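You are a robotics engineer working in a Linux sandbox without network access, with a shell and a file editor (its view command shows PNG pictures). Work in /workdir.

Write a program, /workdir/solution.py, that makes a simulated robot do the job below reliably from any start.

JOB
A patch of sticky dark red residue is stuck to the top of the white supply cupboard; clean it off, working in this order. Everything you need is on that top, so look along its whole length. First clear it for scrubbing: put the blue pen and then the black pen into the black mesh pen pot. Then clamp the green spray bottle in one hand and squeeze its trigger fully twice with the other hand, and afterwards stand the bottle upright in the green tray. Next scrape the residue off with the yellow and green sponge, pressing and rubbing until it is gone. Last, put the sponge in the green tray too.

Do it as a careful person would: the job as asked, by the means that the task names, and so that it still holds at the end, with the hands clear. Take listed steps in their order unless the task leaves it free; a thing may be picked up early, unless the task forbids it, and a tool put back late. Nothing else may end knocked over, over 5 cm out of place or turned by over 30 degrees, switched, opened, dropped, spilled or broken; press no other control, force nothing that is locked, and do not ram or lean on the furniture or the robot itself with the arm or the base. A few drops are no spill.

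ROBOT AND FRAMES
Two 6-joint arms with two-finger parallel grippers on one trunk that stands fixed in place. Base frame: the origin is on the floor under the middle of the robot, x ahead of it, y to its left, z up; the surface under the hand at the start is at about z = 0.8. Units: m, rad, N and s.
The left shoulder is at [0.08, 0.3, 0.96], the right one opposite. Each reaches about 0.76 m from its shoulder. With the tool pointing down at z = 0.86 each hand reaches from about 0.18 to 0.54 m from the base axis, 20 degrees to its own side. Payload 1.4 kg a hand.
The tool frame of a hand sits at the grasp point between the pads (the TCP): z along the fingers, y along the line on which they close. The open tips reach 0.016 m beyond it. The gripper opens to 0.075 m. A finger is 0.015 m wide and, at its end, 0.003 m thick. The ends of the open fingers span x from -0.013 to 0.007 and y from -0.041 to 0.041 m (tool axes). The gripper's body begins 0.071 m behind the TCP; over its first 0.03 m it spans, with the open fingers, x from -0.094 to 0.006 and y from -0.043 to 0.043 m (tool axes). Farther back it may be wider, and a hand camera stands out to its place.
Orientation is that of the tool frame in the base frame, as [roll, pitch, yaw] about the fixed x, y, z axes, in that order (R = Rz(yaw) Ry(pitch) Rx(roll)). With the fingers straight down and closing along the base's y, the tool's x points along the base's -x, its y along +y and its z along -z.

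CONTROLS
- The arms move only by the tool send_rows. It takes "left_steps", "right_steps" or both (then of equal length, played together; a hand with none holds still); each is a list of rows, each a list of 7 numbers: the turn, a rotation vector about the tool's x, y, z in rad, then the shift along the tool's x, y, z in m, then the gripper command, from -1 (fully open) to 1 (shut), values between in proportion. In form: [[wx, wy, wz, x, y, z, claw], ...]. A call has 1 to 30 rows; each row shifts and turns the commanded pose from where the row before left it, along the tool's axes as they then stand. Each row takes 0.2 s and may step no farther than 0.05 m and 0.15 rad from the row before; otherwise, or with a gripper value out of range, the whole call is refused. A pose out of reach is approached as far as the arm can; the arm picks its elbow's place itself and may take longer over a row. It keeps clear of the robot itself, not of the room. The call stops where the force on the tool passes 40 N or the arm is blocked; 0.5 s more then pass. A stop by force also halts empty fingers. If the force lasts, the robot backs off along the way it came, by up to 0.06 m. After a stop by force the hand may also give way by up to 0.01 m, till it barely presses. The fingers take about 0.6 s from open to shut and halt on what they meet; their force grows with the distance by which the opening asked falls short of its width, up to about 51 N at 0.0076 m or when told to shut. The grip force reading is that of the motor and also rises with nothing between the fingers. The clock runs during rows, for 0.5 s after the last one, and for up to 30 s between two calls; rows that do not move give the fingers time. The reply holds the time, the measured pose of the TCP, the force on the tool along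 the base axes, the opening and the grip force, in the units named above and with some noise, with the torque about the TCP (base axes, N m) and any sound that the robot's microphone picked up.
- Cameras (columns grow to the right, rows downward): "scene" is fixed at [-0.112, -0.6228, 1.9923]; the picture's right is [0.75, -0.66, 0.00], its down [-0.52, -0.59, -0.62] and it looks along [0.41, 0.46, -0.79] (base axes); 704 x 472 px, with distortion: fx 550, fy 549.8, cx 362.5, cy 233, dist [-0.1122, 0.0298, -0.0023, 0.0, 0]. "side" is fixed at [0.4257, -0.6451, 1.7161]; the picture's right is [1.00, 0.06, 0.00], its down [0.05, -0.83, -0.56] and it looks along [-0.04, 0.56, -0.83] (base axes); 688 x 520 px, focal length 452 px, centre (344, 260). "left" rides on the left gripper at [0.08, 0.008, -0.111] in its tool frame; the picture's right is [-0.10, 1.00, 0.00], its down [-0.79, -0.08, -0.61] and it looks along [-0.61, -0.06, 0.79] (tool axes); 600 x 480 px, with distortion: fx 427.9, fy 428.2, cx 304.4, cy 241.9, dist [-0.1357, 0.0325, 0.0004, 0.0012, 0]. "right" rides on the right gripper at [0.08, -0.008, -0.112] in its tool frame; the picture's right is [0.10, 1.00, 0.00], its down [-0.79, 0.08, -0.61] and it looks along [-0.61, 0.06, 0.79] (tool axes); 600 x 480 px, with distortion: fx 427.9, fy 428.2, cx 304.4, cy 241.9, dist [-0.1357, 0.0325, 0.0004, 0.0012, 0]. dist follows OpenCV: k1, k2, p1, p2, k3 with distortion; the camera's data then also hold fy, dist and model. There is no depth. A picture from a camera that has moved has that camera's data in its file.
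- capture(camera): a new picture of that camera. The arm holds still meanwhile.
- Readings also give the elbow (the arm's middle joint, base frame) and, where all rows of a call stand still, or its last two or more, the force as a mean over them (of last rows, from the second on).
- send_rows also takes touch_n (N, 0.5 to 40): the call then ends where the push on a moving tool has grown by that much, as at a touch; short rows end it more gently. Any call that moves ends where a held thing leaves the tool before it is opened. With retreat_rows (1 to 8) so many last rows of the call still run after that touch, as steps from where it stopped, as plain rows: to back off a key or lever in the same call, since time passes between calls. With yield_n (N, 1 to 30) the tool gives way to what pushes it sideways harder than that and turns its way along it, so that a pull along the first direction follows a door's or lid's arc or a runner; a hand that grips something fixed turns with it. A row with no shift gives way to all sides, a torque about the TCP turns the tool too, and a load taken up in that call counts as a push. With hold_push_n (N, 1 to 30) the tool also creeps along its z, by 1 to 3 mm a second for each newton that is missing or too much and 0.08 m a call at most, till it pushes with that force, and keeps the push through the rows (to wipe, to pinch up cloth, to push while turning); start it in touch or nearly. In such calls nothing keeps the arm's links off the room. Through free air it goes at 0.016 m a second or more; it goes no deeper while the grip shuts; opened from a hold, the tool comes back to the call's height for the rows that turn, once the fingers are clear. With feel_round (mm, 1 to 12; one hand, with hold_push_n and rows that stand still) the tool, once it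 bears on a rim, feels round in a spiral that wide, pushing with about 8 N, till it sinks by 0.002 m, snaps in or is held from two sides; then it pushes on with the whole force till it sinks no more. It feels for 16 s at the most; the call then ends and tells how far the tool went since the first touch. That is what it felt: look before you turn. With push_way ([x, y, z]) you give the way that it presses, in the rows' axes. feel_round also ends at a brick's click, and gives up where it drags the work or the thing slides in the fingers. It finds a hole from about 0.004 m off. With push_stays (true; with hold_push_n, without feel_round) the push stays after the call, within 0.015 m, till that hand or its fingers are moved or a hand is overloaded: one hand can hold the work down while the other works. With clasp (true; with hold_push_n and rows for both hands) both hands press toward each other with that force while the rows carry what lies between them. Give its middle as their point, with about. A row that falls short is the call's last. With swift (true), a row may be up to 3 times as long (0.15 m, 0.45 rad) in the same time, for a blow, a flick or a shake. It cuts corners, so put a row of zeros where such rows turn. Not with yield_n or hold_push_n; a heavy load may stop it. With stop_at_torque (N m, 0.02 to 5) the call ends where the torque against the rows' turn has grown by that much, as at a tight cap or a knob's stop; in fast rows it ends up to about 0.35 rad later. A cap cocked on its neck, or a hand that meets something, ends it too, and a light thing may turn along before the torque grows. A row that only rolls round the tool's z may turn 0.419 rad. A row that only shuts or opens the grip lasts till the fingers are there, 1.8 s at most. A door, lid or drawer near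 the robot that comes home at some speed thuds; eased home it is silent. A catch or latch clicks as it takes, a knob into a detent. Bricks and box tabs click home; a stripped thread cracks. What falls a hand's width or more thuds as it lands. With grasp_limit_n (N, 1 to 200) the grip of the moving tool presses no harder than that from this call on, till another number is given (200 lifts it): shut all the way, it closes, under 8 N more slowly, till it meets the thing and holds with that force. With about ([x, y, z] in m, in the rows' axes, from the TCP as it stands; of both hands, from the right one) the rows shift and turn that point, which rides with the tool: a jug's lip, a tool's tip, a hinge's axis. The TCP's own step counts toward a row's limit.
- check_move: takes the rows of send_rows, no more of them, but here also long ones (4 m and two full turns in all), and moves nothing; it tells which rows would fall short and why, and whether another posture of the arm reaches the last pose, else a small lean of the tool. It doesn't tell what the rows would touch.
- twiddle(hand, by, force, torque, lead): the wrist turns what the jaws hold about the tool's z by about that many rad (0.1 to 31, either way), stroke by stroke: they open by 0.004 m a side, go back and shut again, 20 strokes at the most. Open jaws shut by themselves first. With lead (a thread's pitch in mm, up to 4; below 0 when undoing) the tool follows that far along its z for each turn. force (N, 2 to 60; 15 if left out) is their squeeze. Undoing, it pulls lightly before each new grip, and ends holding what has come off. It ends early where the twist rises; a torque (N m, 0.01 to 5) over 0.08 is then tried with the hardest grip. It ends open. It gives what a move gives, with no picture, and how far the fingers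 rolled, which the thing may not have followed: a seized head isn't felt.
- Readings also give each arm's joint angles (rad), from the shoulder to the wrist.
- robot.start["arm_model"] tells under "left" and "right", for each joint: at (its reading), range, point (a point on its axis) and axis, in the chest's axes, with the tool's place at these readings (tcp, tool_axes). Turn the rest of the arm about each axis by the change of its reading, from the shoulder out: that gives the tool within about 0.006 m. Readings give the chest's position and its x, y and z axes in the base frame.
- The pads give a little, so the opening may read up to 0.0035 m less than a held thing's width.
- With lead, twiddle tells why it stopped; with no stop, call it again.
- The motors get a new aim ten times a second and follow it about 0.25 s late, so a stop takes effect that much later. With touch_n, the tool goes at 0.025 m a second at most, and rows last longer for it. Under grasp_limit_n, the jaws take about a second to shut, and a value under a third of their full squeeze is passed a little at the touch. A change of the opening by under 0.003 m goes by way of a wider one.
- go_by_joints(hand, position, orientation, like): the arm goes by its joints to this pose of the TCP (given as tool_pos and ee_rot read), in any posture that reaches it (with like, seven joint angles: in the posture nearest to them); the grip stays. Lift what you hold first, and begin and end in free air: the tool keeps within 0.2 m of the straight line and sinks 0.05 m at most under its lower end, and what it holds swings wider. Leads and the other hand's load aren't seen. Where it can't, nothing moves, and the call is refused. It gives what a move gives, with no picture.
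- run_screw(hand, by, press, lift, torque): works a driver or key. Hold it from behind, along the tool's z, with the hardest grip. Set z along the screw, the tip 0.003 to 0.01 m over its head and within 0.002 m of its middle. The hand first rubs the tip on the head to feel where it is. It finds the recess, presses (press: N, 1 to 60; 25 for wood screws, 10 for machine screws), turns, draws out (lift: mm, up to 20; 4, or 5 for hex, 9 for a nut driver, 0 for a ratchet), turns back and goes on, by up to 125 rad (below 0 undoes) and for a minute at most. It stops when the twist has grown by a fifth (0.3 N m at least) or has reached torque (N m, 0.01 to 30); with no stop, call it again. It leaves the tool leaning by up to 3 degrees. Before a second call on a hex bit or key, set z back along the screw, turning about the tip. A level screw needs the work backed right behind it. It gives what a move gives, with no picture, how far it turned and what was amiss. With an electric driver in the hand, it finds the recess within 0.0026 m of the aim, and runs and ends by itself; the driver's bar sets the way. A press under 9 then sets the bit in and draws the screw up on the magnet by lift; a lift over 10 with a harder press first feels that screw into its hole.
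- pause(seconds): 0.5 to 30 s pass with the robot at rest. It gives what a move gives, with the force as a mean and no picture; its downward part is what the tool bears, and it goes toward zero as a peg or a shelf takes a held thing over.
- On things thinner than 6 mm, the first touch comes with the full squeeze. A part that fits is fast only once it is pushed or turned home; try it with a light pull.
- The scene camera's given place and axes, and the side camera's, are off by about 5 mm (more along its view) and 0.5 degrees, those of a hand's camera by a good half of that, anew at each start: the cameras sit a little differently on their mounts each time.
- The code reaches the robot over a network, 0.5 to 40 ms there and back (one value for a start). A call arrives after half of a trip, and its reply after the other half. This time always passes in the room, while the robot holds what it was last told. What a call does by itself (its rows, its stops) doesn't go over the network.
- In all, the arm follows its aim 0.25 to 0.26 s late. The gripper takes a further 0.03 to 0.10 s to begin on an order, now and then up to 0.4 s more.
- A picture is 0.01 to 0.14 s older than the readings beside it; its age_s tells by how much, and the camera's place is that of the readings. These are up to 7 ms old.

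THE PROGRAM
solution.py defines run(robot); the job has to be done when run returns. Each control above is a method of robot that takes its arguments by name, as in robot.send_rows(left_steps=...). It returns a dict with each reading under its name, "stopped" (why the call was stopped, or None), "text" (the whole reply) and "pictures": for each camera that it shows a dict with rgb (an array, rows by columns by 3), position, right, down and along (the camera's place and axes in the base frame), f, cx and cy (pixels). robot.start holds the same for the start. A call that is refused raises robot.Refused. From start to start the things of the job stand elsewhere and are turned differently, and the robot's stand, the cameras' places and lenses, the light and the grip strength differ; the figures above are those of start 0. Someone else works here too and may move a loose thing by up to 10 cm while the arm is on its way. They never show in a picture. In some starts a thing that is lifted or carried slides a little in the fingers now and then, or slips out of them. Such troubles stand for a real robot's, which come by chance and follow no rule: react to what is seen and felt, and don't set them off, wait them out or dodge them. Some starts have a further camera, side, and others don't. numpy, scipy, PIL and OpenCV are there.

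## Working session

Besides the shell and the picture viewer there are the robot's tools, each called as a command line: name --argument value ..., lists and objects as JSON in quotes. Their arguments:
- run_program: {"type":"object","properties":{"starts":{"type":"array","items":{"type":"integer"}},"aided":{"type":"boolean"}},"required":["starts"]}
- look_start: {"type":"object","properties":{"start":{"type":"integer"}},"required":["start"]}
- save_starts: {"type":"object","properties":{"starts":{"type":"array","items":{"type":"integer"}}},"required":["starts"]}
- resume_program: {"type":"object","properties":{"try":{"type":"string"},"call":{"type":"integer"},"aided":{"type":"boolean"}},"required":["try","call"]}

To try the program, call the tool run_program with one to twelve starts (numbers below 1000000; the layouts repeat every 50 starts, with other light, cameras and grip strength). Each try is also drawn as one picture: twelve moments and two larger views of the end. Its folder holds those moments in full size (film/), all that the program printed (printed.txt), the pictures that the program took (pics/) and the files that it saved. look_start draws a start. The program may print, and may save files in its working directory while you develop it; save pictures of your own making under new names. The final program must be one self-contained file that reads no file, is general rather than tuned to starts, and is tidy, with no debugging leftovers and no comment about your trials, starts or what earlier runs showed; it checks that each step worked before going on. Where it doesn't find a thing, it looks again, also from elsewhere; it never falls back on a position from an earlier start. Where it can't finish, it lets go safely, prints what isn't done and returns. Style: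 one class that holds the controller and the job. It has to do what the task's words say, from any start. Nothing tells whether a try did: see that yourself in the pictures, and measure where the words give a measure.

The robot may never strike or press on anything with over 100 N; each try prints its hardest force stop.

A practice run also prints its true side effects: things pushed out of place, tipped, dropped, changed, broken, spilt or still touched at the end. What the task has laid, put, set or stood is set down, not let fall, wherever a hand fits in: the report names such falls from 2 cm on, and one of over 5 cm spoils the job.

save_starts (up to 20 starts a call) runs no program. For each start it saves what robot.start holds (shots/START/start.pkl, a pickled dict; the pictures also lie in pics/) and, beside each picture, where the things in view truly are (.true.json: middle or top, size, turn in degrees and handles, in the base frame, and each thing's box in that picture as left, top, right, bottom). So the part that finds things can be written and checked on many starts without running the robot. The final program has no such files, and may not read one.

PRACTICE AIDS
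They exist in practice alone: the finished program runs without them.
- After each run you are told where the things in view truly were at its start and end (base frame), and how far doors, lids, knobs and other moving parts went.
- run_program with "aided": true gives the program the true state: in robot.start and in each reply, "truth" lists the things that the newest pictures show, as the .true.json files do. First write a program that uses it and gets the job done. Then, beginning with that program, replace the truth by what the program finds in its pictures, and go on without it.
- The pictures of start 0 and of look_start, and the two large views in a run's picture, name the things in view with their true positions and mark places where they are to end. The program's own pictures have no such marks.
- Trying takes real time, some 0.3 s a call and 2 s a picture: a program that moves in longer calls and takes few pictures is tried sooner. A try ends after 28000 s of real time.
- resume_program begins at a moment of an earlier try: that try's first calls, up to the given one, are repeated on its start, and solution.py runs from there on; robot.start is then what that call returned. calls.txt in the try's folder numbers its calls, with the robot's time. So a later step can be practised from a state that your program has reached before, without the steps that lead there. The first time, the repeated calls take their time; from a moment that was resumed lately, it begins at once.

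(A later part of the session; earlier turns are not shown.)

```bash
cd /workdir; cat src/a_head* src/b_see*
```

```text
"""Clear the cupboard top, work the spray bottle and scrub off the residue.

Things are found by fitting the outlines of simple solid models to the pictures. One
Kalman filter holds their places together with the errors of the arms and cameras, so
every look both locates a thing and calibrates the hand that is about to take it.
Poses are 4x4 matrices in the base frame; most helpers also take stacks of them.
"""
from contextlib import suppress
from itertools import chain
from types import SimpleNamespace

import cv2
import numpy as np
from scipy.spatial.transform import Rotation

TOP = 0.8                                   # height of the cupboard top
AREA = np.array([[0.24, -0.56], [0.80, 0.44]])  # where things are looked for
EASY = (0.41, 0.48)                         # how far ahead things are put down in passing
SIDES = {'left': 1.0, 'right': -1.0}
OTHER = {'left': 'right', 'right': 'left'}
FULL_OPENING, PEN_OPENING, SHUT = 0.075, 0.03, 0.004
TRIES = 12                                  # attempts at each step of the job
PRESS = 6.0                                 # N with which the sponge is pressed on
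BOTTLE_WEIGHT = 6.0                         # N

# Uncertainties of a pose: three of its turn (rad) and three of its place (m).
ANYWHERE = (0.002, 0.002, 0.5, 0.05, 0.05, 0.0005)
NUDGED = (0.002, 0.002, 0.15, 0.015, 0.015, 0.0005)
GRIPPED = (0.03, 0.05, 0.03, 0.004, 0.002, 0.004)
SLIPPED = (0.03, 0.2, 0.03, 0.012, 0.002, 0.012)
LEANING = (0.1, 0.1, 0.1, 0.006, 0.006, 0.004)


def require(condition, trouble):
    if not condition:
        raise RuntimeError(trouble)


# ---------------------------------------------------------------- poses

def turn(axis, angle):
    """A turn about x, y or z (axis 0, 1 or 2)."""
    pose = np.tile(np.eye(4), np.shape(angle) + (1, 1))
    i, j = (axis + 1) % 3, (axis + 2) % 3
    pose[..., i, i] = pose[..., j, j] = np.cos(angle)
    pose[..., j, i] = np.sin(angle)
    pose[..., i, j] = -pose[..., j, i]
    return pose


def shift(x, y, z):
    offset = np.stack(np.broadcast_arrays(x, y, z), -1)
    pose = np.tile(np.eye(4), offset.shape[:-1] + (1, 1))
    pose[..., :3, 3] = offset
    return pose


def pose_of(twist):
    """The pose given by a rotation vector and a shift."""
    twist = np.array(twist, float)
    pose = shift(twist[..., 3], twist[..., 4], twist[..., 5])
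    rotation = Rotation.from_rotvec(twist[..., :3].reshape(-1, 3)).as_matrix()
    pose[..., :3, :3] = rotation.reshape(twist.shape[:-1] + (3, 3))
    return pose


def between(start, end):
    """The rotation vector and shift that lead from one pose to another, in the first one's axes."""
    pose = np.linalg.inv(start) @ end
    rotation = Rotation.from_matrix(pose[..., :3, :3].reshape(-1, 3, 3)).as_rotvec()
    return np.concatenate([rotation.reshape(pose.shape[:-2] + (3,)), pose[..., :3, 3]], -1)


def carry(pose, points):
    """Points, taken from a pose's own frame into the frame it is given in."""
    return np.asarray(points) @ np.swapaxes(pose[..., :3, :3], -1, -2) + pose[..., None, :3, 3]


def moved(before, after):
    """Whether two poses of a thing differ by more than the errors of seeing it."""
    change = between(before, after)
    return np.linalg.norm(change[:3]) > 0.25 or np.linalg.norm(change[3:]) > 0.025


def resting(pose, height):
    """A pose set level at this height."""
    return shift(*pose[:2, 3], height) @ turn(2, heading(pose))


def pointing(origins, directions):
    """Poses whose x axes lie along these directions."""
    x, y, z = np.moveaxis(directions, -1, 0)
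    return shift(*np.moveaxis(origins, -1, 0)) @ turn(2, np.arctan2(y, x)) @ turn(1, np.arctan2(-z, np.hypot(x, y)))


def heading(pose):
    return np.arctan2(pose[..., 1, 0], pose[..., 0, 0])


def wrap(angle):
    return (angle + np.pi) % (2 * np.pi) - np.pi


# ---------------------------------------------------------------- the arms

LOWEST = np.array([-2.0, -1.536, 0.55, -1.536, -1.536, -2.059])
HIGHEST = np.array([2.0, 2.059, 3.054, 1.536, 1.536, 2.059])
UPPER_ARM, FOREARM, KINK, WRIST = 0.264, np.hypot(0.245, 0.06), np.arctan2(0.06, 0.245), 0.074
TCP = shift(0.044, 0, 0.1663)
STIFFNESS = np.array([80, 80, 80, 10, 10, 10])                     # N m per rad
FRICTION = np.array([0.003, 0.004, 0.006, 0.005, 0.003, 0.003])    # how far a joint trails its command
NO_LOAD = np.zeros((2, 3))
PARKED = np.array([1.2, -0.5, 1.7, 1.0, 0, 0])


def arm_base(hand):
    return shift(0.06, 0.3 * SIDES[hand], 0.96)


def arm_frames(base, q):
    """The frames of upper arm, forearm, wrist, palm and tool."""
    upper = base @ turn(2, q[..., 0]) @ shift(0.02, 0, 0) @ turn(1, q[..., 1])
    fore = upper @ shift(0, 0, UPPER_ARM) @ turn(1, q[..., 2])
    wrist = fore @ shift(-0.06, 0, 0.245) @ turn(1, q[..., 3])
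    palm = wrist @ shift(0, 0, WRIST) @ turn(0, q[..., 4])
    return [upper, fore, wrist, palm, palm @ turn(2, q[..., 5]) @ TCP]


def forward(hand, q):
    return arm_frames(arm_base(hand), q)[-1]


def inverse(hand, pose):
    """The elbow-up joint angles for a tool pose; out of reach they pass the elbow's limit."""
    palm = np.linalg.inv(arm_base(hand)) @ pose @ np.linalg.inv(TCP)
    swing = np.arctan2(palm[..., 1, 3], palm[..., 0, 3])
    palm = turn(2, -swing) @ palm
    pitch = wrap(np.arctan2(palm[..., 0, 2], palm[..., 2, 2]) - 2.3) + 2.3
    out = palm[..., 0, 3] - 0.02 - WRIST * np.sin(pitch)
    up = palm[..., 2, 3] - WRIST * np.cos(pitch)
    cosine = (out ** 2 + up ** 2 - UPPER_ARM ** 2 - FOREARM ** 2) / (2 * UPPER_ARM * FOREARM)
    bend = np.arccos(np.clip(cosine, -1, 1))
    shoulder = np.arctan2(out, up) - np.arctan2(FOREARM * np.sin(bend), UPPER_ARM + FOREARM * np.cos(bend))
    return np.stack([swing, shoulder, bend + KINK, pitch - shoulder - bend - KINK,
                     np.arcsin(np.clip(-palm[..., 1, 2], -1, 1)),
                     np.arctan2(palm[..., 1, 0], palm[..., 1, 1])], -1)


def slack(q):
    """How far the joints are from their nearest limit."""
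    return np.minimum(q - LOWEST, HIGHEST - q).min(-1)


# Spheres (x, y, z, radius) that cover the robot, each in the frame of its link.
LINK_SPHERES = [np.array([(0, 0, z, 0.042) for z in (0.05, 0.1, 0.15, 0.2)] + [(0, 0, 0.264, 0.052)]),
                np.array([(-0.04, 0, 0.02, 0.045)] + [(-0.06, 0, z, 0.038) for z in (0.06, 0.11, 0.16, 0.2)]
                         + [(-0.06, 0, 0.245, 0.046)]),
                np.array([(-0.03, 0, 0.03, 0.04), (-0.066, 0, 0.074, 0.044)]),
                np.array([(0, 0, 0, 0.038)])]
PALM_SPHERES = np.array([(x, y, -0.084, 0.019) for x in (-0.01, -0.044, -0.078) for y in (-0.028, 0, 0.028)]
                        + [(x, 0, -0.123, 0.011) for x in (0, 0.02, 0.04, 0.06)]
                        + [(-0.044, 0, -0.115, 0.034), (-0.044, 0, -0.145, 0.034),
                           (-0.08, 0, -0.112, 0.022), (0.087, 0, -0.121, 0.024)])
FINGER_SPHERES = np.array([(-0.001, 0.002, 0.01, 0.007), (-0.002, 0.003, 0, 0.007), (-0.013, 0.003, -0.003, 0.007),
                           (-0.003, 0.006, -0.014, 0.009), (-0.021, 0.006, -0.015, 0.009)]
                          + [(x, 0.009, -0.032, 0.011) for x in (-0.005, -0.022, -0.039)]
                          + [(x, 0.013, -0.055, 0.015) for x in (-0.008, -0.032, -0.056, -0.08)])
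BEFORE_FINGERS = sum(map(len, LINK_SPHERES)) + len(PALM_SPHERES)
HAND_BOXES = [[(-0.09, -0.05, -0.25), (0.02, 0.05, -0.01)], [(0, -0.03, -0.15), (0.11, 0.03, -0.095)]]
TRUNK_SPHERES = np.array([(-0.04, 0, z, 0.04) for z in np.arange(0.9, 1.5, 0.05)])


def hand_spheres(opening):
    finger = FINGER_SPHERES + (0, opening / 2, 0, 0)
    return np.vstack([PALM_SPHERES, finger, finger * (1, -1, 1, 1)])


# ---------------------------------------------------------------- shapes of things

GREEN, YELLOW, ORANGE, BLUE, DARK, PLAIN = range(6)
# Hue range (degrees) and least saturation of each colour, in white-balanced log ratios.
HUES = [(184, 246, 0.28), (262, 290, 0.42), (274, 312, 0.5), (104, 162, 0.23)]


def drum(*levels):
    """Corner points of a solid with elliptic sections, each (z, half length, half width)."""
    angles = np.linspace(0, 2 * np.pi, 24, endpoint=False)
    return np.vstack([np.c_[a * np.cos(angles), b * np.sin(angles), np.full(24, z)] for z, a, b in levels])


def rod(start, end, radius):
    return drum(*[(x, radius, radius) for x in np.linspace(start, end, 4)])[::3, [2, 0, 1]]


def slab(length, width, bottom, top, rounding):
    angles = np.radians([a + b for a in (0, 90, 180, 270) for b in (1, 30, 60, 89)])
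    rim = np.c_[np.cos(angles), np.sin(angles)]
    rim = np.sign(rim) * (length / 2 - rounding, width / 2 - rounding) + rounding * rim
    rim = np.vstack([rim, np.linspace(rim[3::4], np.roll(rim, -4, 0)[::4], 6)[1:-1].reshape(-1, 2)])
    return np.vstack([np.c_[rim, np.full(len(rim), z)] for z in (bottom, top)])


def plate(width, *profile):
    """Corner points of a solid with the given (x, z) profile."""
    return np.array([(x, y, z) for x, z in profile for y in (-width / 2, width / 2)])


def kind(parts, grain, symmetry, hull=None, clear=()):
    """A sort of thing: its convex coloured parts, the first being the one it is searched by; the
    grain of that search; the turn in degrees after which it looks the same; its hull, if it is
    see-through; and points beside it that are never dark."""
    return SimpleNamespace(parts=parts, grain=grain, turns=np.radians(np.arange(0, symmetry, 7.5)),
                           cover=parts if hull is None else [(DARK, hull)], clear=np.reshape(clear, (-1, 3)))


def gripper(opening):
    """The gripper as its own camera sees it."""
    sections = np.array([[(0.005, 0, z), (0.005, thick, z), (back, 0, z), (back, thick / 3, z)]
                         for z, thick, back in ((0.0155, 0.003, -0.004), (0.009, 0.0045, -0.0115),
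                                                (-0.012, 0.0085, -0.026), (-0.05, 0.0245, -0.053),
                                                (-0.064, 0.026, -0.062))]) + (0, opening / 2, 0)
    fingers = [(DARK, piece.reshape(-1, 3) * (1, side, 1))
               for side in (-1, 1) for piece in (sections[:3], sections[2:])]
    return kind(fingers + [(PLAIN, slab(0.024, 0.124, -0.085, -0.06, 0.002))], 0.001, 360)


PEN_TIPS = [(-0.07, 0, 0), (0.07, 0, 0)]
PAST_PEN = [(x, 0, 0) for x in (-0.095, -0.078, 0.078, 0.095)]
THINGS = {
    'tray': kind([(GREEN, slab(0.2, 0.26, 0, 0.05, 0.002))], 0.01, 180),
    'bottle': kind([(GREEN, drum((0.001, 0.038, 0.024), (0.006, 0.041, 0.026), (0.082, 0.041, 0.026),
                                (0.095, 0.037, 0.024), (0.138, 0.0135, 0.0135))),
                    (GREEN, drum((0.138, 0.013, 0.013), (0.164, 0.013, 0.013))),
                    (ORANGE, drum((0.164, 0.016, 0.016), (0.183, 0.016, 0.016))),
                    (ORANGE, drum((0.183, 0.01, 0.01), (0.195, 0.01, 0.01))),
                    (ORANGE, plate(0.015, (0.044, 0.207), (0.057, 0.207), (0.057, 0.222), (0.044, 0.222))),
                    (ORANGE, plate(0.012, (0.033, 0.195), (0.041, 0.195), (0.0465, 0.175), (0.0385, 0.175))),
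                    (ORANGE, plate(0.012, (0.0385, 0.175), (0.0465, 0.175), (0.044, 0.157), (0.038, 0.157))),
                    (PLAIN, plate(0.026, (-0.041, 0.195), (0.044, 0.195), (0.044, 0.225), (-0.035, 0.225))),
                    (PLAIN, plate(0.024, (-0.041, 0.195), (-0.018, 0.195), (-0.034, 0.183), (-0.041, 0.185)))],
                   0.004, 360),
    'sponge': kind([(GREEN, slab(0.094, 0.064, 0.026, 0.0315, 0.008)),
                    (YELLOW, slab(0.094, 0.064, 0.001, 0.026, 0.008))], 0.004, 180),
    'wiper': kind([(BLUE, slab(0.112, 0.05, 0.005, 0.0275, 0.006))], 0.004, 180),
    'pot': kind([(DARK, drum((0, 0.041, 0.041), (0.01, 0.041, 0.041))),
                 (DARK, drum((0.091, 0.0405, 0.0405), (0.098, 0.0405, 0.0405)))],
                0.003, 1, drum((0, 0.04, 0.04), (0.098, 0.04, 0.04))),
    'blue pen': kind([(BLUE, rod(-0.061, 0.02, 0.0048)), (DARK, rod(0.02, 0.053, 0.005))], 0.0035, 360),
    'black pen': kind([(DARK, rod(-0.057, 0.057, 0.0049))], 0.0035, 180, clear=PAST_PEN),
}
TUFT = [(DARK, drum((0.098, 0.04, 0.04), (0.135, 0.056, 0.056)))]   # where pens may stick out of the pot

TRAY_WALLS = np.array([[(0.1, 0.13, 0), (0.094, -0.13, 0.05)], [(0.1, 0.13, 0), (-0.1, 0.124, 0.05)]])

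# Spheres (x, y, z, radius) round the things that are carried.
BULK = {'pen': [(x, 0, 0, 0.006) for x in np.linspace(-0.065, 0.065, 9)],
        'sponge': [(x, y, 0.016, 0.017) for x in (-0.032, 0, 0.032) for y in (-0.017, 0.017)],
        'bottle': [(x, 0, z, 0.027) for x in (-0.017, 0.017) for z in (0.024, 0.055, 0.09)]
        + [(x, 0, 0.21, 0.016) for x in (-0.028, 0, 0.025, 0.045)] + [(0, 0, 0.135, 0.022), (0, 0, 0.172, 0.017)]}


def block(pose, corners, rounded=False):
    """The box round some points as an obstacle: its inverse pose, half sizes and corner radius."""
    low, high = np.min(corners, 0), np.max(corners, 0)
    radius = min(high[:2] - low[:2]) / 2 * rounded
    return np.linalg.inv(pose @ shift(*(low + high) / 2)), (high - low) / 2 - (radius, radius, 0), radius


def gaps(points, blocks):
    """The distance of each point from the nearest block."""
    poses, halves, radii = (np.array(column, np.float32) for column in zip(*blocks))
    flat = np.reshape(points, (-1, 3)).T.astype(np.float32)
    x, y, z = (np.abs(poses[:, k, :3] @ flat + poses[:, k, 3:]) - halves[:, k, None] for k in range(3))

    def corner(a, b):
        return np.sqrt(np.maximum(a, 0) ** 2 + np.maximum(b, 0) ** 2) + np.minimum(np.maximum(a, b), 0)

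    return corner(corner(x, y) - radii[:, None], z).min(0).reshape(np.shape(points)[:-1])


# ---------------------------------------------------------------- pictures

def camera_pose(picture):
    return np.vstack([np.transpose([picture[key] for key in ('right', 'down', 'along', 'position')]), (0, 0, 0, 1)])


def ramp(value, low, high):
    return np.clip((value - low) / (high - low), 0, 1)


def colour_maps(rgb):
    """How well each pixel of a white-balanced picture matches each colour, from 0 to 1."""
    smooth = cv2.GaussianBlur(rgb, (0, 0), 0.7)
    red, green, blue = np.moveaxis(np.log(smooth + 0.04), -1, 0)
    hue = np.degrees(np.arctan2(green - blue, green - red)) + 180
    saturation = np.hypot(red - green, blue - green)
    maps = [ramp(hue, low - 4, low + 4) * ramp(hue, high + 4, high - 4) * ramp(saturation, least - 0.1, least + 0.1)
            for low, high, least in HUES]
    darkness = np.interp(smooth.max(-1), (0.08, 0.3, 0.6), (1.3, 0.7, 0))
    maps.append(darkness * (1 - np.max([maps[GREEN], maps[BLUE]], 0)))
    return np.array(maps, np.float32)


def project(view, points):
    """The pixels of points given in the camera's frame."""
    return view.centre + view.focal * points[..., :2] / np.maximum(points[..., 2:], 1e-3)


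def sample(image, pixels):
    """Interpolated values of an image at a table of pixels; NaN outside it."""
    return cv2.remap(image, pixels.astype(np.float32), None, cv2.INTER_LINEAR, borderValue=(np.nan,) * 4)
< truncated lines 312-532 >
...('tray')), self.pose(name)[None, :3, 3])[0]
        return (np.abs(place[:2]) < np.array([0.094, 0.124]) + margin).all()

    def in_pot(self, name, radius):
        """Whether the lower end of a pen is this near the pot's axis."""
        ends = carry(self.pose(name), PEN_TIPS) - self.pose('pot')[:3, 3]
        return np.linalg.norm(ends[ends[:, 2].argmin(), :2]) < radius

    def at_rest(self, name):
        """The pose that a thing has when it rests on what is under it."""
        return resting(self.pose(name), TOP + 0.003 * self.in_tray(name) + 0.005 * ('pen' in name))

    def spheres(self, hand, q, extra=None):
        """Centres and radii of the spheres round an arm, its hand and any further ones in the tool frame."""
        groups = LINK_SPHERES + [hand_spheres(self.reply[hand + '_opening']) if extra is None else extra]
        centres = [carry(frame, group[:, :3]) for frame, group in zip(self.frames(hand, q), groups)]
        return np.concatenate(centres, -2), np.concatenate([group[:, 3] for group in groups])

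    # ------------------------------------------------------------ seeing

    def eye(self, view, state=None):
        """The true pose of the camera that took a view."""
        state = self.state if state is None else state
        if view.camera in SIDES:
            return self.frames(view.camera, self.joints(view.camera), state)[-1] @ self.mount[view.camera]
        return view.given @ pose_of(state[..., self.slot[view.camera]])

    def capture(self, camera):
        """A new picture, freed of lens distortion and colour cast."""
        picture = self.robot.capture(camera=camera)['pictures'][camera]
        view = SimpleNamespace(camera=camera, given=camera_pose(picture), rgb=np.array(picture['rgb'], np.float32),
                               focal=picture['f'], centre=np.array([picture['cx'], picture['cy']]))
        if picture.get('dist') is not None:
            view.focal *= 0.93
            lens, ideal = (np.array([[fx, 0, picture['cx']], [0, fy, picture['cy']], [0, 0, 1]])
                           for fx, fy in ((picture['f'], picture.get('fy', picture['f'])), (view.focal, view.focal)))
            source = cv2.initUndistortRectifyMap(lens, np.array(picture['dist'], float), None, ideal,
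                                                 view.rgb.shape[1::-1], cv2.CV_32FC2)[0]
            view.rgb = sample(view.rgb, source)
        view.rgb[[0, -1]] = view.rgb[:, [0, -1]] = np.nan
        first = camera not in self.white
        for hand in SIDES:
            keep, slot = self.nearness(hand, self.joints(hand)), self.slot[hand, 'play']
            self.state[slot] *= keep
            self.covariance[slot] *= keep
            self.covariance[:, slot] *= keep
            self.covariance[slot, slot] += np.diag((1 - keep ** 2) * self.variances[slot])
            self.last_look[hand] = self.joints(hand)
        pixels = self.top_pixels(view, np.mgrid[0.33:0.7:0.01, -0.42:0.32:0.01].T)
        top = sample(view.rgb, pixels).reshape(-1, 3)
        top = top[~np.isnan(top[:, 0])]
        if first or (len(top) > 1000 and (sample(self.cover(view)[0], pixels) > 50).sum() > 200):
            top = top if len(top) > 50 else np.nan_to_num(view.rgb).reshape(-1, 3)
            self.white[camera] = np.median(top[top.sum(1) >= np.percentile(top.sum(1), 80)], 0)
        view.rgb /= self.white[camera]
        view.maps = colour_maps(view.rgb)
        if first and camera in SIDES:
            self.fit_mount(view)
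        return view

    def fit_mount(self, view):
        """Correct where a hand's camera sits by the fingers that it sees."""
        prior = np.linalg.inv(self.mount[view.camera])
        fingers = gripper(self.reply[view.camera + '_opening'])
        start = best_shift(view, view.maps, fingers, prior, sideways(0.008, 0.0007)).pose
        spread = np.diag(np.square([0.004] * 3 + [0.002] * 3))
        fit = fit_outline(view, view.maps, fingers.parts, prior, spread, start, 10)
        if fit and fit.support > 0.4:
            self.mount[view.camera] = np.linalg.inv(fit.pose)

    def top_pixels(self, view, xy, height=TOP):
        """The pixels at which a view shows these points of a level plane."""
        points = np.concatenate([xy, np.full(xy.shape[:-1] + (1,), height)], -1)
        return project(view, carry(np.linalg.inv(self.eye(view)), points))

    def cover(self, view, skip=()):
        """Depth and colour, pixel by pixel, of the robot and of the known things but these."""
        to_camera = np.linalg.inv(self.eye(view))
        shapes = []
        for name, pose, parts in self.solids(skip):
            shapes += [(depth + 10 * (name == 'tray'), colour, pixels)
                       for depth, colour, _, pixels in silhouettes(view, parts, to_camera @ pose)]
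        balls = [TRUNK_SPHERES] + [np.column_stack(self.spheres(hand, self.joints(hand)))
                                   for hand in SIDES if hand != view.camera]
        balls = np.vstack(balls)
        centres = carry(to_camera, balls[:, :3])
        discs = carry(pointing(centres, centres), balls[:, 3, None, None] * rod(0, 0, 1.05)[:8])
        shapes += [(np.linalg.norm(disc[0]), DARK, project(view, disc)) for disc in discs if disc[:, 2].min() > 0.02]
        if view.camera in SIDES:
            parts = gripper(self.reply[view.camera + '_opening']).parts
            shapes += [(0, DARK, part[3]) for part in silhouettes(view, parts, np.linalg.inv(self.mount[view.camera]))]
        depths = np.full(view.rgb.shape[:2], 99, np.float32)
        colours = np.full(view.rgb.shape[:2], PLAIN, np.uint8)
        for depth, colour, pixels in sorted(shapes, key=lambda shape: -shape[0]):
            fill(depths, pixels, float(depth))
            fill(colours, pixels, colour)
        return cv2.erode(depths, np.ones((5, 5))), colours

    def evidence(self, view, name, depth, potted=False):
        """The colour maps without what hides a thing at this depth or looks like it."""
        depths, colours = self.cover(view, (name, 'pot', 'tuft') if potted or name == 'pot' else (name,))
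        maps = view.maps.copy()
        for colour in {part[0] for part in THINGS[name].parts} - {PLAIN}:
            alike = cv2.dilate((colours == colour).astype(np.uint8), np.ones((5, 5)))
            maps[colour, (depths < depth) | (alike > 0)] = np.nan
        return maps

    def expect(self, view, name):
        """A thing's pose in the camera's frame, its covariance, and the filter's gain for it."""
        states = self.state + np.vstack([np.zeros(len(self.state)), 1e-5 * np.eye(len(self.state))])
        poses = np.linalg.inv(self.eye(view, states)) @ self.pose(name, states)
        slopes = between(poses[0], poses[1:]).T / 1e-5
        spread = slopes @ self.covariance @ slopes.T + np.diag(np.square([0.002] * 3 + [0.0004] * 3))
        return poses[0], spread, self.covariance @ slopes.T @ np.linalg.inv(spread)

    def absorb(self, view, name, fit):
        """Update the filter with a fitted pose."""
        prior, spread, gain = self.expect(view, name)
        self.state += gain @ between(prior, fit.pose)
        self.state += gain @ between(np.linalg.inv(self.eye(view)) @ self.pose(name), fit.pose)
        self.covariance -= gain @ (spread - fit.spread) @ gain.T

    def refit(self, view, name, maps):
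        """The best fit of a thing within the uncertainty of its estimate, or None."""
        thing = THINGS[name]
        prior, spread, _ = self.expect(view, name)
        radius = np.clip(3 * np.sqrt(np.linalg.eigvalsh(spread[3:, 3:])[-1]), 0.01, 0.07)
        guess = best_shift(view, maps, thing, prior, sideways(radius, 0.7 * thing.grain))
        fits = [fit_outline(view, maps, thing.parts, prior, spread, pose, 2 * guess.grain)
                for pose in (prior, guess.pose)]
        fits = [fit for fit in fits if fit and fit.count >= 15 and fit.seen > 0.15 and fit.surprise < 30]
        return max(fits, key=lambda fit: fit.support - fit.surprise / 200, default=None)

    def rivals(self, view, name):
        """Other poses that a thing may have, how uncertain, and how much better they must fit to be believed."""
        if name in self.holder:
            swings = 'pen' in name and view.camera != self.holder[name]
            angles = sorted(np.arange(-1.8, 0.7, 0.2), key=abs) if swings else [0]
            return [(self.swung(name, angle), SLIPPED, 0.2) for angle in angles]
        middle = shift(THINGS[name].parts[0][1][:, 0].mean(), 0, 0)
        flipped = self.pose(name) @ middle @ turn(2, np.pi) @ np.linalg.inv(middle)
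        return [(self.pose(name), NUDGED, 0.2)] + [(flipped, NUDGED, 0.1)] * (name in ('bottle', 'blue pen'))

    def track(self, view, name):
        """Look for a thing at and near its estimate: True if seen, False if missing, None if out of sight."""
        pose = np.linalg.inv(self.eye(view)) @ self.pose(name)
        maps = self.evidence(view, name, np.linalg.norm(carry(pose, THINGS[name].parts[0][1]).mean(0)))
        rim = outline(view, THINGS[name].parts, pose, 3)
        in_sight = ~np.isnan(lookup(maps, rim.colours, rim.pixels))
        if in_sight.sum() < max(15, 0.15 * rim.count):
            return None
        fit, kept = self.refit(view, name, maps), self.memory()
        support = fit.support if fit else 0
        for other, spread, lead in self.rivals(view, name):
            if support < 1 - lead:
                self.assume(name, other, spread)
                rival = self.refit(view, name, maps)
                if rival and rival.support > max(support + lead, 0.7) and rival.seen > 0.35:
                    fit, support, kept = rival, rival.support, self.memory()
        self.places, self.state, self.covariance = kept
        if support > 0.55 or (fit and fit.rough > 0.75):
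            self.absorb(view, name, fit)
            return True
        if best_shift(view, maps, THINGS[name], pose, np.zeros((1, 3))).score > 0.1 + 0.5 * in_sight.mean():
            return True
        return False if in_sight.mean() > 0.5 else None

    def guesses(self, view, name, maps):
        """Rough poses at which a view may show a thing resting on the top."""
        thing, eye = THINGS[name], self.eye(view)
        colour, corners = thing.parts[0]
        middle, lift = corners.mean(0), TOP - min(corners[:, 2].min(), 0)
        (near, right), (far, left) = AREA
        grid = np.mgrid[near:far:thing.grain, right:left:thing.grain].T
        shown = sample(maps[colour], self.top_pixels(view, grid, lift + middle[2])) > 0.5
        shown = cv2.dilate(shown.astype(np.uint8), np.ones((3, 3) if 'pen' in name else (9, 9)))
        points = grid[(shown > 0) & (grid[..., 0] < self.wall() + (-0.03 if 'pen' in name else 0.05))]
        cells = np.floor(points / 0.2) @ (1, 100)
        found = []
        for cell in np.unique(cells):
            centre = points[cells == cell].mean(0)
            shifts = (points[cells == cell] - centre) @ eye[:2, :3]
            poses = np.linalg.inv(eye) @ shift(*centre, lift) @ turn(2, thing.turns) @ shift(*-middle[:2], 0)
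            found += [best_shift(view, maps, thing, pose, shifts) for pose in poses]
        return [guess for guess in found if guess.score > 0.3]

    def adopt(self, view, name, maps, guesses, spread, least):
        """Fit the best of these guesses, and start the thing's estimate afresh if one has enough support."""
        saved, eye, found = self.memory(), self.eye(view), []
        for guess in sorted(guesses, key=lambda guess: -guess.score)[:5]:
            self.assume(name, eye @ guess.pose, spread)
            prior, covariance, _ = self.expect(view, name)
            fit = fit_outline(view, maps, THINGS[name].parts, prior, covariance, prior, 3 * guess.grain)
            if fit and fit.seen > 0.55 and fit.support > least and fit.surprise < 25:
                found.append((guess.score + fit.support, eye @ guess.pose, fit))
        self.places, self.state, self.covariance = saved
        if found:
            _, pose, fit = max(found, key=lambda entry: entry[0])
            self.assume(name, pose, spread)
            self.absorb(view, name, fit)
        return bool(found)

    def search(self, view, name):
        """Look for a thing all over the top."""
        maps = self.evidence(view, name, 9)
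        return self.adopt(view, name, maps, self.guesses(view, name, maps), ANYWHERE, 0.68)

    def search_pot(self, view, name):
        """Look for a pen that leans in the pot, and start its estimate afresh if it is there."""
        thing, eye = THINGS[name], self.eye(view)
        maps = self.evidence(view, name, 0.05, potted=True)
        ring = drum((0, 1, 1))
        feet = np.vstack([0.03 * ring[::2], 0.015 * ring[::4], [(0, 0, 0)]])[:, None] + (0, 0, 0.004)
        ways = 0.032 * ring + (0, 0, 0.098) - feet
        ways /= np.linalg.norm(ways, axis=-1, keepdims=True)
        middles = self.pose('pot')[:3, 3] + feet + 0.066 * ways
        poses = pointing(middles, ways * np.sign(self.pose(name)[2, 0])).reshape(-1, 4, 4)
        guesses = [best_shift(view, maps, thing, pose, np.zeros((1, 3))) for pose in np.linalg.inv(eye) @ poses]
        return self.adopt(view, name, maps, guesses, LEANING, 0.45)

    def look(self, camera, wanted=()):
        """Take a picture and update all it shows; the names of the things seen."""
        self.view = view = self.capture(camera)
        unclear = [name for name in self.holder if name == 'sponge' or 'pen' in name and camera not in SIDES]
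        names = [name for name in THINGS if name not in self.potted + unclear]
        found = {name: self.track(view, name) for name in names if name in self.places}
        for name in names:
            if name not in self.holder and (found.get(name, False) is False or (name in wanted and not found[name])):
                found[name] = self.search(view, name)
        return {name for name in found if found[name]}

    def redness(self, grid, step):
        """How much the last view shows each point of the top as red or as a dark dot; NaN where hidden."""
        pixels = self.top_pixels(self.view, grid)
        rgb, depths = sample(self.view.rgb, pixels), sample(self.cover(self.view)[0], pixels)
        margin = np.ones((int(0.012 / step) | 1,) * 2)
        shown = cv2.erode(((depths > 50) & ~np.isnan(rgb[..., 0])).astype(np.uint8), margin) > 0
        logs = np.log(cv2.GaussianBlur(np.nan_to_num(rgb), (0, 0), 1.2) + 0.04)
        tints = []
        for tint in (logs[..., 0] - logs[..., 1], logs[..., 1] - logs[..., 2]):
            tint = np.where(shown, tint, np.median(tint[shown]) if shown.any() else 0)
            tints.append(tint - (cv2.medianBlur(np.clip(500 * tint + 128, 0, 255).astype(np.uint8), 51) - 127.5) / 500)
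        dots = np.min([cv2.morphologyEx(logs[..., 1], cv2.MORPH_BLACKHAT, np.ones(bar))
                       for bar in ((1, 11), (11, 1))], 0)
        return np.where(shown, tints[0] - np.maximum(tints[1], 0) + 0.3 * dots, np.nan)
```

```bash
cd /workdir; sed -n 308,428p src/a_head.py; sed -n 1,108p src/b_see.py
```

```text
def sample(image, pixels):
    """Interpolated values of an image at a table of pixels; NaN outside it."""
    return cv2.remap(image, pixels.astype(np.float32), None, cv2.INTER_LINEAR, borderValue=(np.nan,) * 4)


def lookup(maps, colours, pixels):
    columns = np.clip(np.rint(pixels[..., 0]), 0, maps.shape[2] - 1).astype(int)
    rows = np.clip(np.rint(pixels[..., 1]), 0, maps.shape[1] - 1).astype(int)
    return maps[colours, rows, columns]


def silhouettes(view, parts, pose):
    """For each part in front of the camera, far ones first: depth, colour, outline points and their pixels."""
    found = []
    for colour, corners in parts:
        points = carry(pose, corners)
        ahead = points[:, 2] > np.maximum(0.01, 0.25 * np.abs(points[:, :2]).max(1))
        if ahead.sum() >= 4:
            pixels = project(view, points[ahead]).astype(np.float32)
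            hull = cv2.convexHull(pixels, returnPoints=False)[:, 0]
            depth = np.linalg.norm(points.mean(0))
            found.append((depth, colour, corners[ahead][hull], pixels[hull]))
    return sorted(found, key=lambda part: -part[0])


def fill(image, pixels, value):
    cv2.fillConvexPoly(image, np.rint(pixels * 8).astype(np.int32), value, shift=3)


def outline(view, parts, pose, spacing):
    """Points on the colour borders of a thing at a pose in the camera's frame, with their outward normals."""
    shapes = silhouettes(view, parts, pose)
    label = np.zeros((1,) + view.rgb.shape[:2], np.uint8)
    points, normals, owners = [np.zeros((0, 3))], [np.zeros((0, 2))], [np.zeros(0, int)]
    for number, (_, colour, corners, pixels) in enumerate(shapes, 1):
        fill(label[0], pixels, number)
        sides = np.roll(pixels, -1, 0) - pixels
        lengths = np.linalg.norm(sides, axis=1) + 1e-6
        ends = np.cumsum(lengths)
        if colour != PLAIN:
            along = np.arange(spacing / 2, ends[-1], max(spacing, ends[-1] / 150))
            side = np.searchsorted(ends, along)
            share = 1 - (ends[side] - along) / lengths[side]
            points.append(corners[side] + share[:, None] * (np.roll(corners, -1, 0) - corners)[side])
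            normals.append(sides[side, ::-1] * (1, -1) / lengths[side, None])
            owners.append(np.full(len(side), number))
    points, normals, owners = map(np.concatenate, (points, normals, owners))
    pixels = project(view, carry(pose, points))
    colours = np.array([-1] + [shape[1] for shape in shapes])
    inner, outer = (lookup(label, 0, pixels + step * normals) for step in (-1, 2.5))
    keep = (inner <= owners) & ((colours[outer] != colours[owners]) | (outer == owners))
    return SimpleNamespace(points=points[keep], pixels=pixels[keep], normals=normals[keep],
                           colours=colours[owners][keep], count=int(keep.sum()))


def sideways(radius, step):
    """A grid of shifts across a camera's view, short ones first."""
    steps = np.arange(-int(radius / step), int(radius / step) + 1) * step
    shifts = np.stack(np.meshgrid(steps, steps, 0), -1).reshape(-1, 3)
    return shifts[np.argsort(np.linalg.norm(shifts, axis=1))]


def best_shift(view, maps, thing, pose, shifts):
    """Of these shifts of a pose in the camera's frame, the one that lays the outline best on its colours."""
    grain = max(thing.grain * view.focal / max(carry(pose, thing.parts[0][1])[:, 2].mean(), 0.08), 1.5)
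    rim = outline(view, thing.parts, pose, 2.5 * grain)
    if rim.count < 5:
        return SimpleNamespace(score=0, pose=pose, grain=grain)
    pixels = project(view, carry(pose, rim.points) + shifts[:, None])
    inner, outer = (lookup(maps, rim.colours, pixels + side * grain * rim.normals) for side in (-1, 1))
    scores = np.nan_to_num(inner - outer, nan=0.1).mean(1)
    beyond = lookup(maps, DARK, project(view, carry(pose, thing.clear) + shifts[:, None]))
    scores -= 0.2 * np.nan_to_num(beyond, nan=0.2).sum(1)
    return SimpleNamespace(score=scores.max(), pose=shift(*shifts[scores.argmax()]) @ pose, grain=grain)


def edges(view, maps, rim, reach, unit=1.0):
    """How many pixels along each normal the matching edge lies (NaN if none), and which points are in sight."""
    steps = np.arange(-reach - 2, reach + 3)
    pixels = rim.pixels[:, None] + unit * steps[:, None] * rim.normals[:, None]
    member = lookup(maps, rim.colours[:, None], pixels)
    contrast = member[:, :-4] - member[:, 4:]
    rgb = sample(view.rgb, pixels)
    slope = np.nan_to_num(np.linalg.norm(rgb[:, 2:] - rgb[:, :-2], axis=-1))
    score = slope[:, 1:-1] * (contrast > 0.25) * np.nan_to_num(contrast) / (1 + (steps[2:-2] / reach) ** 2)
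    best, rows = score.argmax(1), np.arange(rim.count)
    before, peak, after = (slope[rows, best + k] for k in range(3))
    fine = np.clip((after - before) / np.maximum(4 * peak - 2 * before - 2 * after, 1e-6), -1, 1)
    return np.where(score[rows, best] > 0, unit * (best - reach + fine), np.nan), ~np.isnan(contrast[:, reach])


def fit_outline(view, maps, parts, prior, spread, pose, reach):
    """Refine a pose in the camera's frame on the picture's edges, given a prior pose and its covariance."""
    prior_weight = np.linalg.inv(spread)
    unit = np.clip(0.0006 * view.focal / np.linalg.norm(carry(pose, parts[0][1]).mean(0)), 1, 2.5)
    for reach in np.rint(np.geomspace(max(reach / unit, 3), 3, 7)).astype(int):
        rim = outline(view, parts, pose, 3)
        if rim.count < 10:
            return None
        offsets, in_sight = edges(view, maps, rim, reach, unit)
        x, y, z = carry(pose, rim.points).T
        slopes = np.c_[rim.normals, -(rim.normals[:, 0] * x + rim.normals[:, 1] * y) / z] @ pose[:3, :3]
        slopes = np.c_[np.cross(rim.points, slopes), slopes] * view.focal / z[:, None]
        noise = np.hypot(0.8, 0.0006 * view.focal / z)
        found = ~np.isnan(offsets)
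        offsets, step = np.nan_to_num(offsets), np.zeros(6)
        for scale in unit * reach / np.arange(1, 4):
            weights = found / noise ** 2 / (1 + ((offsets - slopes @ step) / np.maximum(scale, noise)) ** 2) ** 2
            weights *= min(1, 25 / max(found.sum(), 1))
            weight = slopes.T * weights @ slopes + prior_weight
            step = np.linalg.solve(weight, slopes.T * weights @ offsets - prior_weight @ between(prior, pose))
        pose = pose @ pose_of(step)
    errors = np.where(found, np.abs(offsets - slopes @ step), np.inf)
    support, rough = ((errors < limit).sum() / max((in_sight | (errors < limit)).sum(), 10)
                      for limit in (1.3 * noise, np.maximum(1.3 * noise, 0.003 * view.focal / z)))
    change = between(prior, pose)
    return SimpleNamespace(pose=pose, spread=np.linalg.inv(weight), surprise=change @ prior_weight @ change,
                           support=support, rough=rough, seen=in_sight.mean(), count=in_sight.sum())


class Cleaner:
    """The controller of both arms, and the job."""

    def __init__(self, robot):
        self.robot, self.reply = robot, robot.start
        self.cameras = [name for name in ('scene', 'side') if name in robot.start['pictures']]
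        self.command = {hand: self.reading(hand) for hand in SIDES}
        self.target = {hand: self.joints(hand) for hand in SIDES}
        self.opening = {hand: FULL_OPENING for hand in SIDES}
        self.load = {hand: NO_LOAD for hand in SIDES}             # the force the hand exerts, and where
        self.trim = {hand: np.zeros(6) for hand in SIDES}
        self.drift = {hand: np.zeros(6) for hand in SIDES}        # the way each joint last moved
        self.holder = {}      # name: the hand that holds the thing
        self.places = {}      # name: the pose that its estimate is counted from, in the tool frame if held
        self.mount = {hand: np.linalg.inv(self.reading(hand)) @ camera_pose(robot.start['pictures'][hand])
                      for hand in SIDES}
        self.white = {}
        self.view = None
        self.potted, self.squeezes, self.residue = [], 0, None
        self.last_look = dict(self.target)
        self.viewpoints, self.tried = [], []
        self.failures, self.fingertips, self.back = 0, 0.0, 0.0
        self.rng = np.random.default_rng(0)
        degree = np.radians(1)
        spreads = {name: [1.0] * 6 for name in THINGS}
        spreads.update({camera: [0.4 * degree] * 3 + [0.004, 0.004, 0.008] for camera in self.cameras})
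        for hand in SIDES:
            spreads[hand, 'joints'] = degree * np.array([0.7, 2.2, 2.5, 2.8, 1.5, 2.0])
            spreads[hand, 'flex'] = [degree] * 3
            spreads[hand, 'base'] = [0.5 * degree] * 3 + [0.003] * 3
            spreads[hand, 'tool'] = [0.7 * degree] * 3 + [0.004] * 3
            spreads[hand, 'play'] = [0.45 * degree] * 3 + [0.0025] * 3
        ends = np.cumsum([len(spread) for spread in spreads.values()])
        self.slot = {key: slice(end - len(spreads[key]), end) for key, end in zip(spreads, ends)}
        self.variances = np.concatenate(list(spreads.values())) ** 2
        self.state, self.covariance = np.zeros(ends[-1]), np.diag(self.variances)

    # ------------------------------------------------------------ what is known

    def joints(self, hand):
        q, sign = self.reply[hand + '_joint angles'], -SIDES[hand]
        return np.array([sign * q[0], q[1], q[3], q[4], sign * (q[5] - np.pi / 2), sign * q[6]])

    def reading(self, hand):
        rotation = Rotation.from_euler('xyz', self.reply[hand + '_ee_rot']).as_rotvec()
        return pose_of([*rotation, *self.reply[hand + '_tool_pos']])

    def nearness(self, hand, q):
        """How much of the play seen at the hand's last look still holds at these joint angles."""
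        return np.exp(-np.linalg.norm(q - self.last_look[hand], axis=-1) / 1.2)

    def frames(self, hand, q, state=None):
        """Where the links truly are when the motors read these angles."""
        state = self.state if state is None else state
        offsets, flex, base, tool, play = (state[..., self.slot[hand, part]]
                                           for part in ('joints', 'flex', 'base', 'tool', 'play'))
        levers = np.sin(np.cumsum(q[..., 1:4], -1) - (0, KINK, 0)) @ [[0.5, 0, 0], [0.35, 0.7, 0], [0.15, 0.3, 1]]
        bent = q + offsets + (flex * levers) @ np.eye(6)[1:4]
        frames = arm_frames(arm_base(hand) @ pose_of(base), bent)
        return frames[:-1] + [frames[-1] @ pose_of(tool + play * self.nearness(hand, q)[..., None])]

    def tool(self, hand):
        return self.frames(hand, self.joints(hand))[-1]

    def pose(self, name, state=None):
        state = self.state if state is None else state
        origin = shift(*self.places[name][:3, 3])
        pose = origin @ pose_of(state[..., self.slot[name]]) @ np.linalg.inv(origin) @ self.places[name]
        hand = self.holder.get(name)
        return self.frames(hand, self.joints(hand), state)[-1] @ pose if hand else pose

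    def in_hand(self, name):
        return np.linalg.inv(self.tool(self.holder[name])) @ self.pose(name)

    def swung(self, name, angle):
        """The pose in the hand of a thing that has turned this far between the fingertips."""
        return shift(0, 0, 0.011) @ turn(1, angle) @ shift(0, 0, -0.011) @ self.in_hand(name)

    def assume(self, name, pose, spread=ANYWHERE):
        """Start a thing's estimate afresh, this uncertain in turn and place."""
        slot = self.slot[name]
        self.places[name], self.state[slot] = pose, 0
        self.covariance[slot] = self.covariance[:, slot] = 0
        self.covariance[slot, slot] = np.diag(np.square(spread))

    def memory(self):
        return dict(self.places), self.state.copy(), self.covariance.copy()

    def solids(self, skip=()):
        """The name, pose and convex parts of each known thing but these."""
        solids = [(name, self.pose(name), THINGS[name].cover) for name in self.places]
        solids += [('tuft', self.pose('pot'), TUFT)] if self.potted else []
        return [solid for solid in solids if solid[0] not in skip]

    def wall(self):
        """The wall lies no nearer than the backs of the things that have stood before it."""
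        if 'tray' not in self.places:
            return AREA[1, 0]
        return max(self.back, *(carry(pose, parts[0][1])[:, 0].max() for name, pose, parts in self.solids()
                                if name in ('tray', 'pot')))

    def in_tray(self, name, margin=0.0):
        """Whether a thing's middle is within the tray's walls, or this much beyond them."""
        place = carry(np.linalg.inv(self.pose('tray')), self.pose(name)[None, :3, 3])[0]
        return (np.abs(place[:2]) < np.array([0.094, 0.124]) + margin).all()

    def in_pot(self, name, radius):
        """Whether the lower end of a pen is this near the pot's axis."""
```

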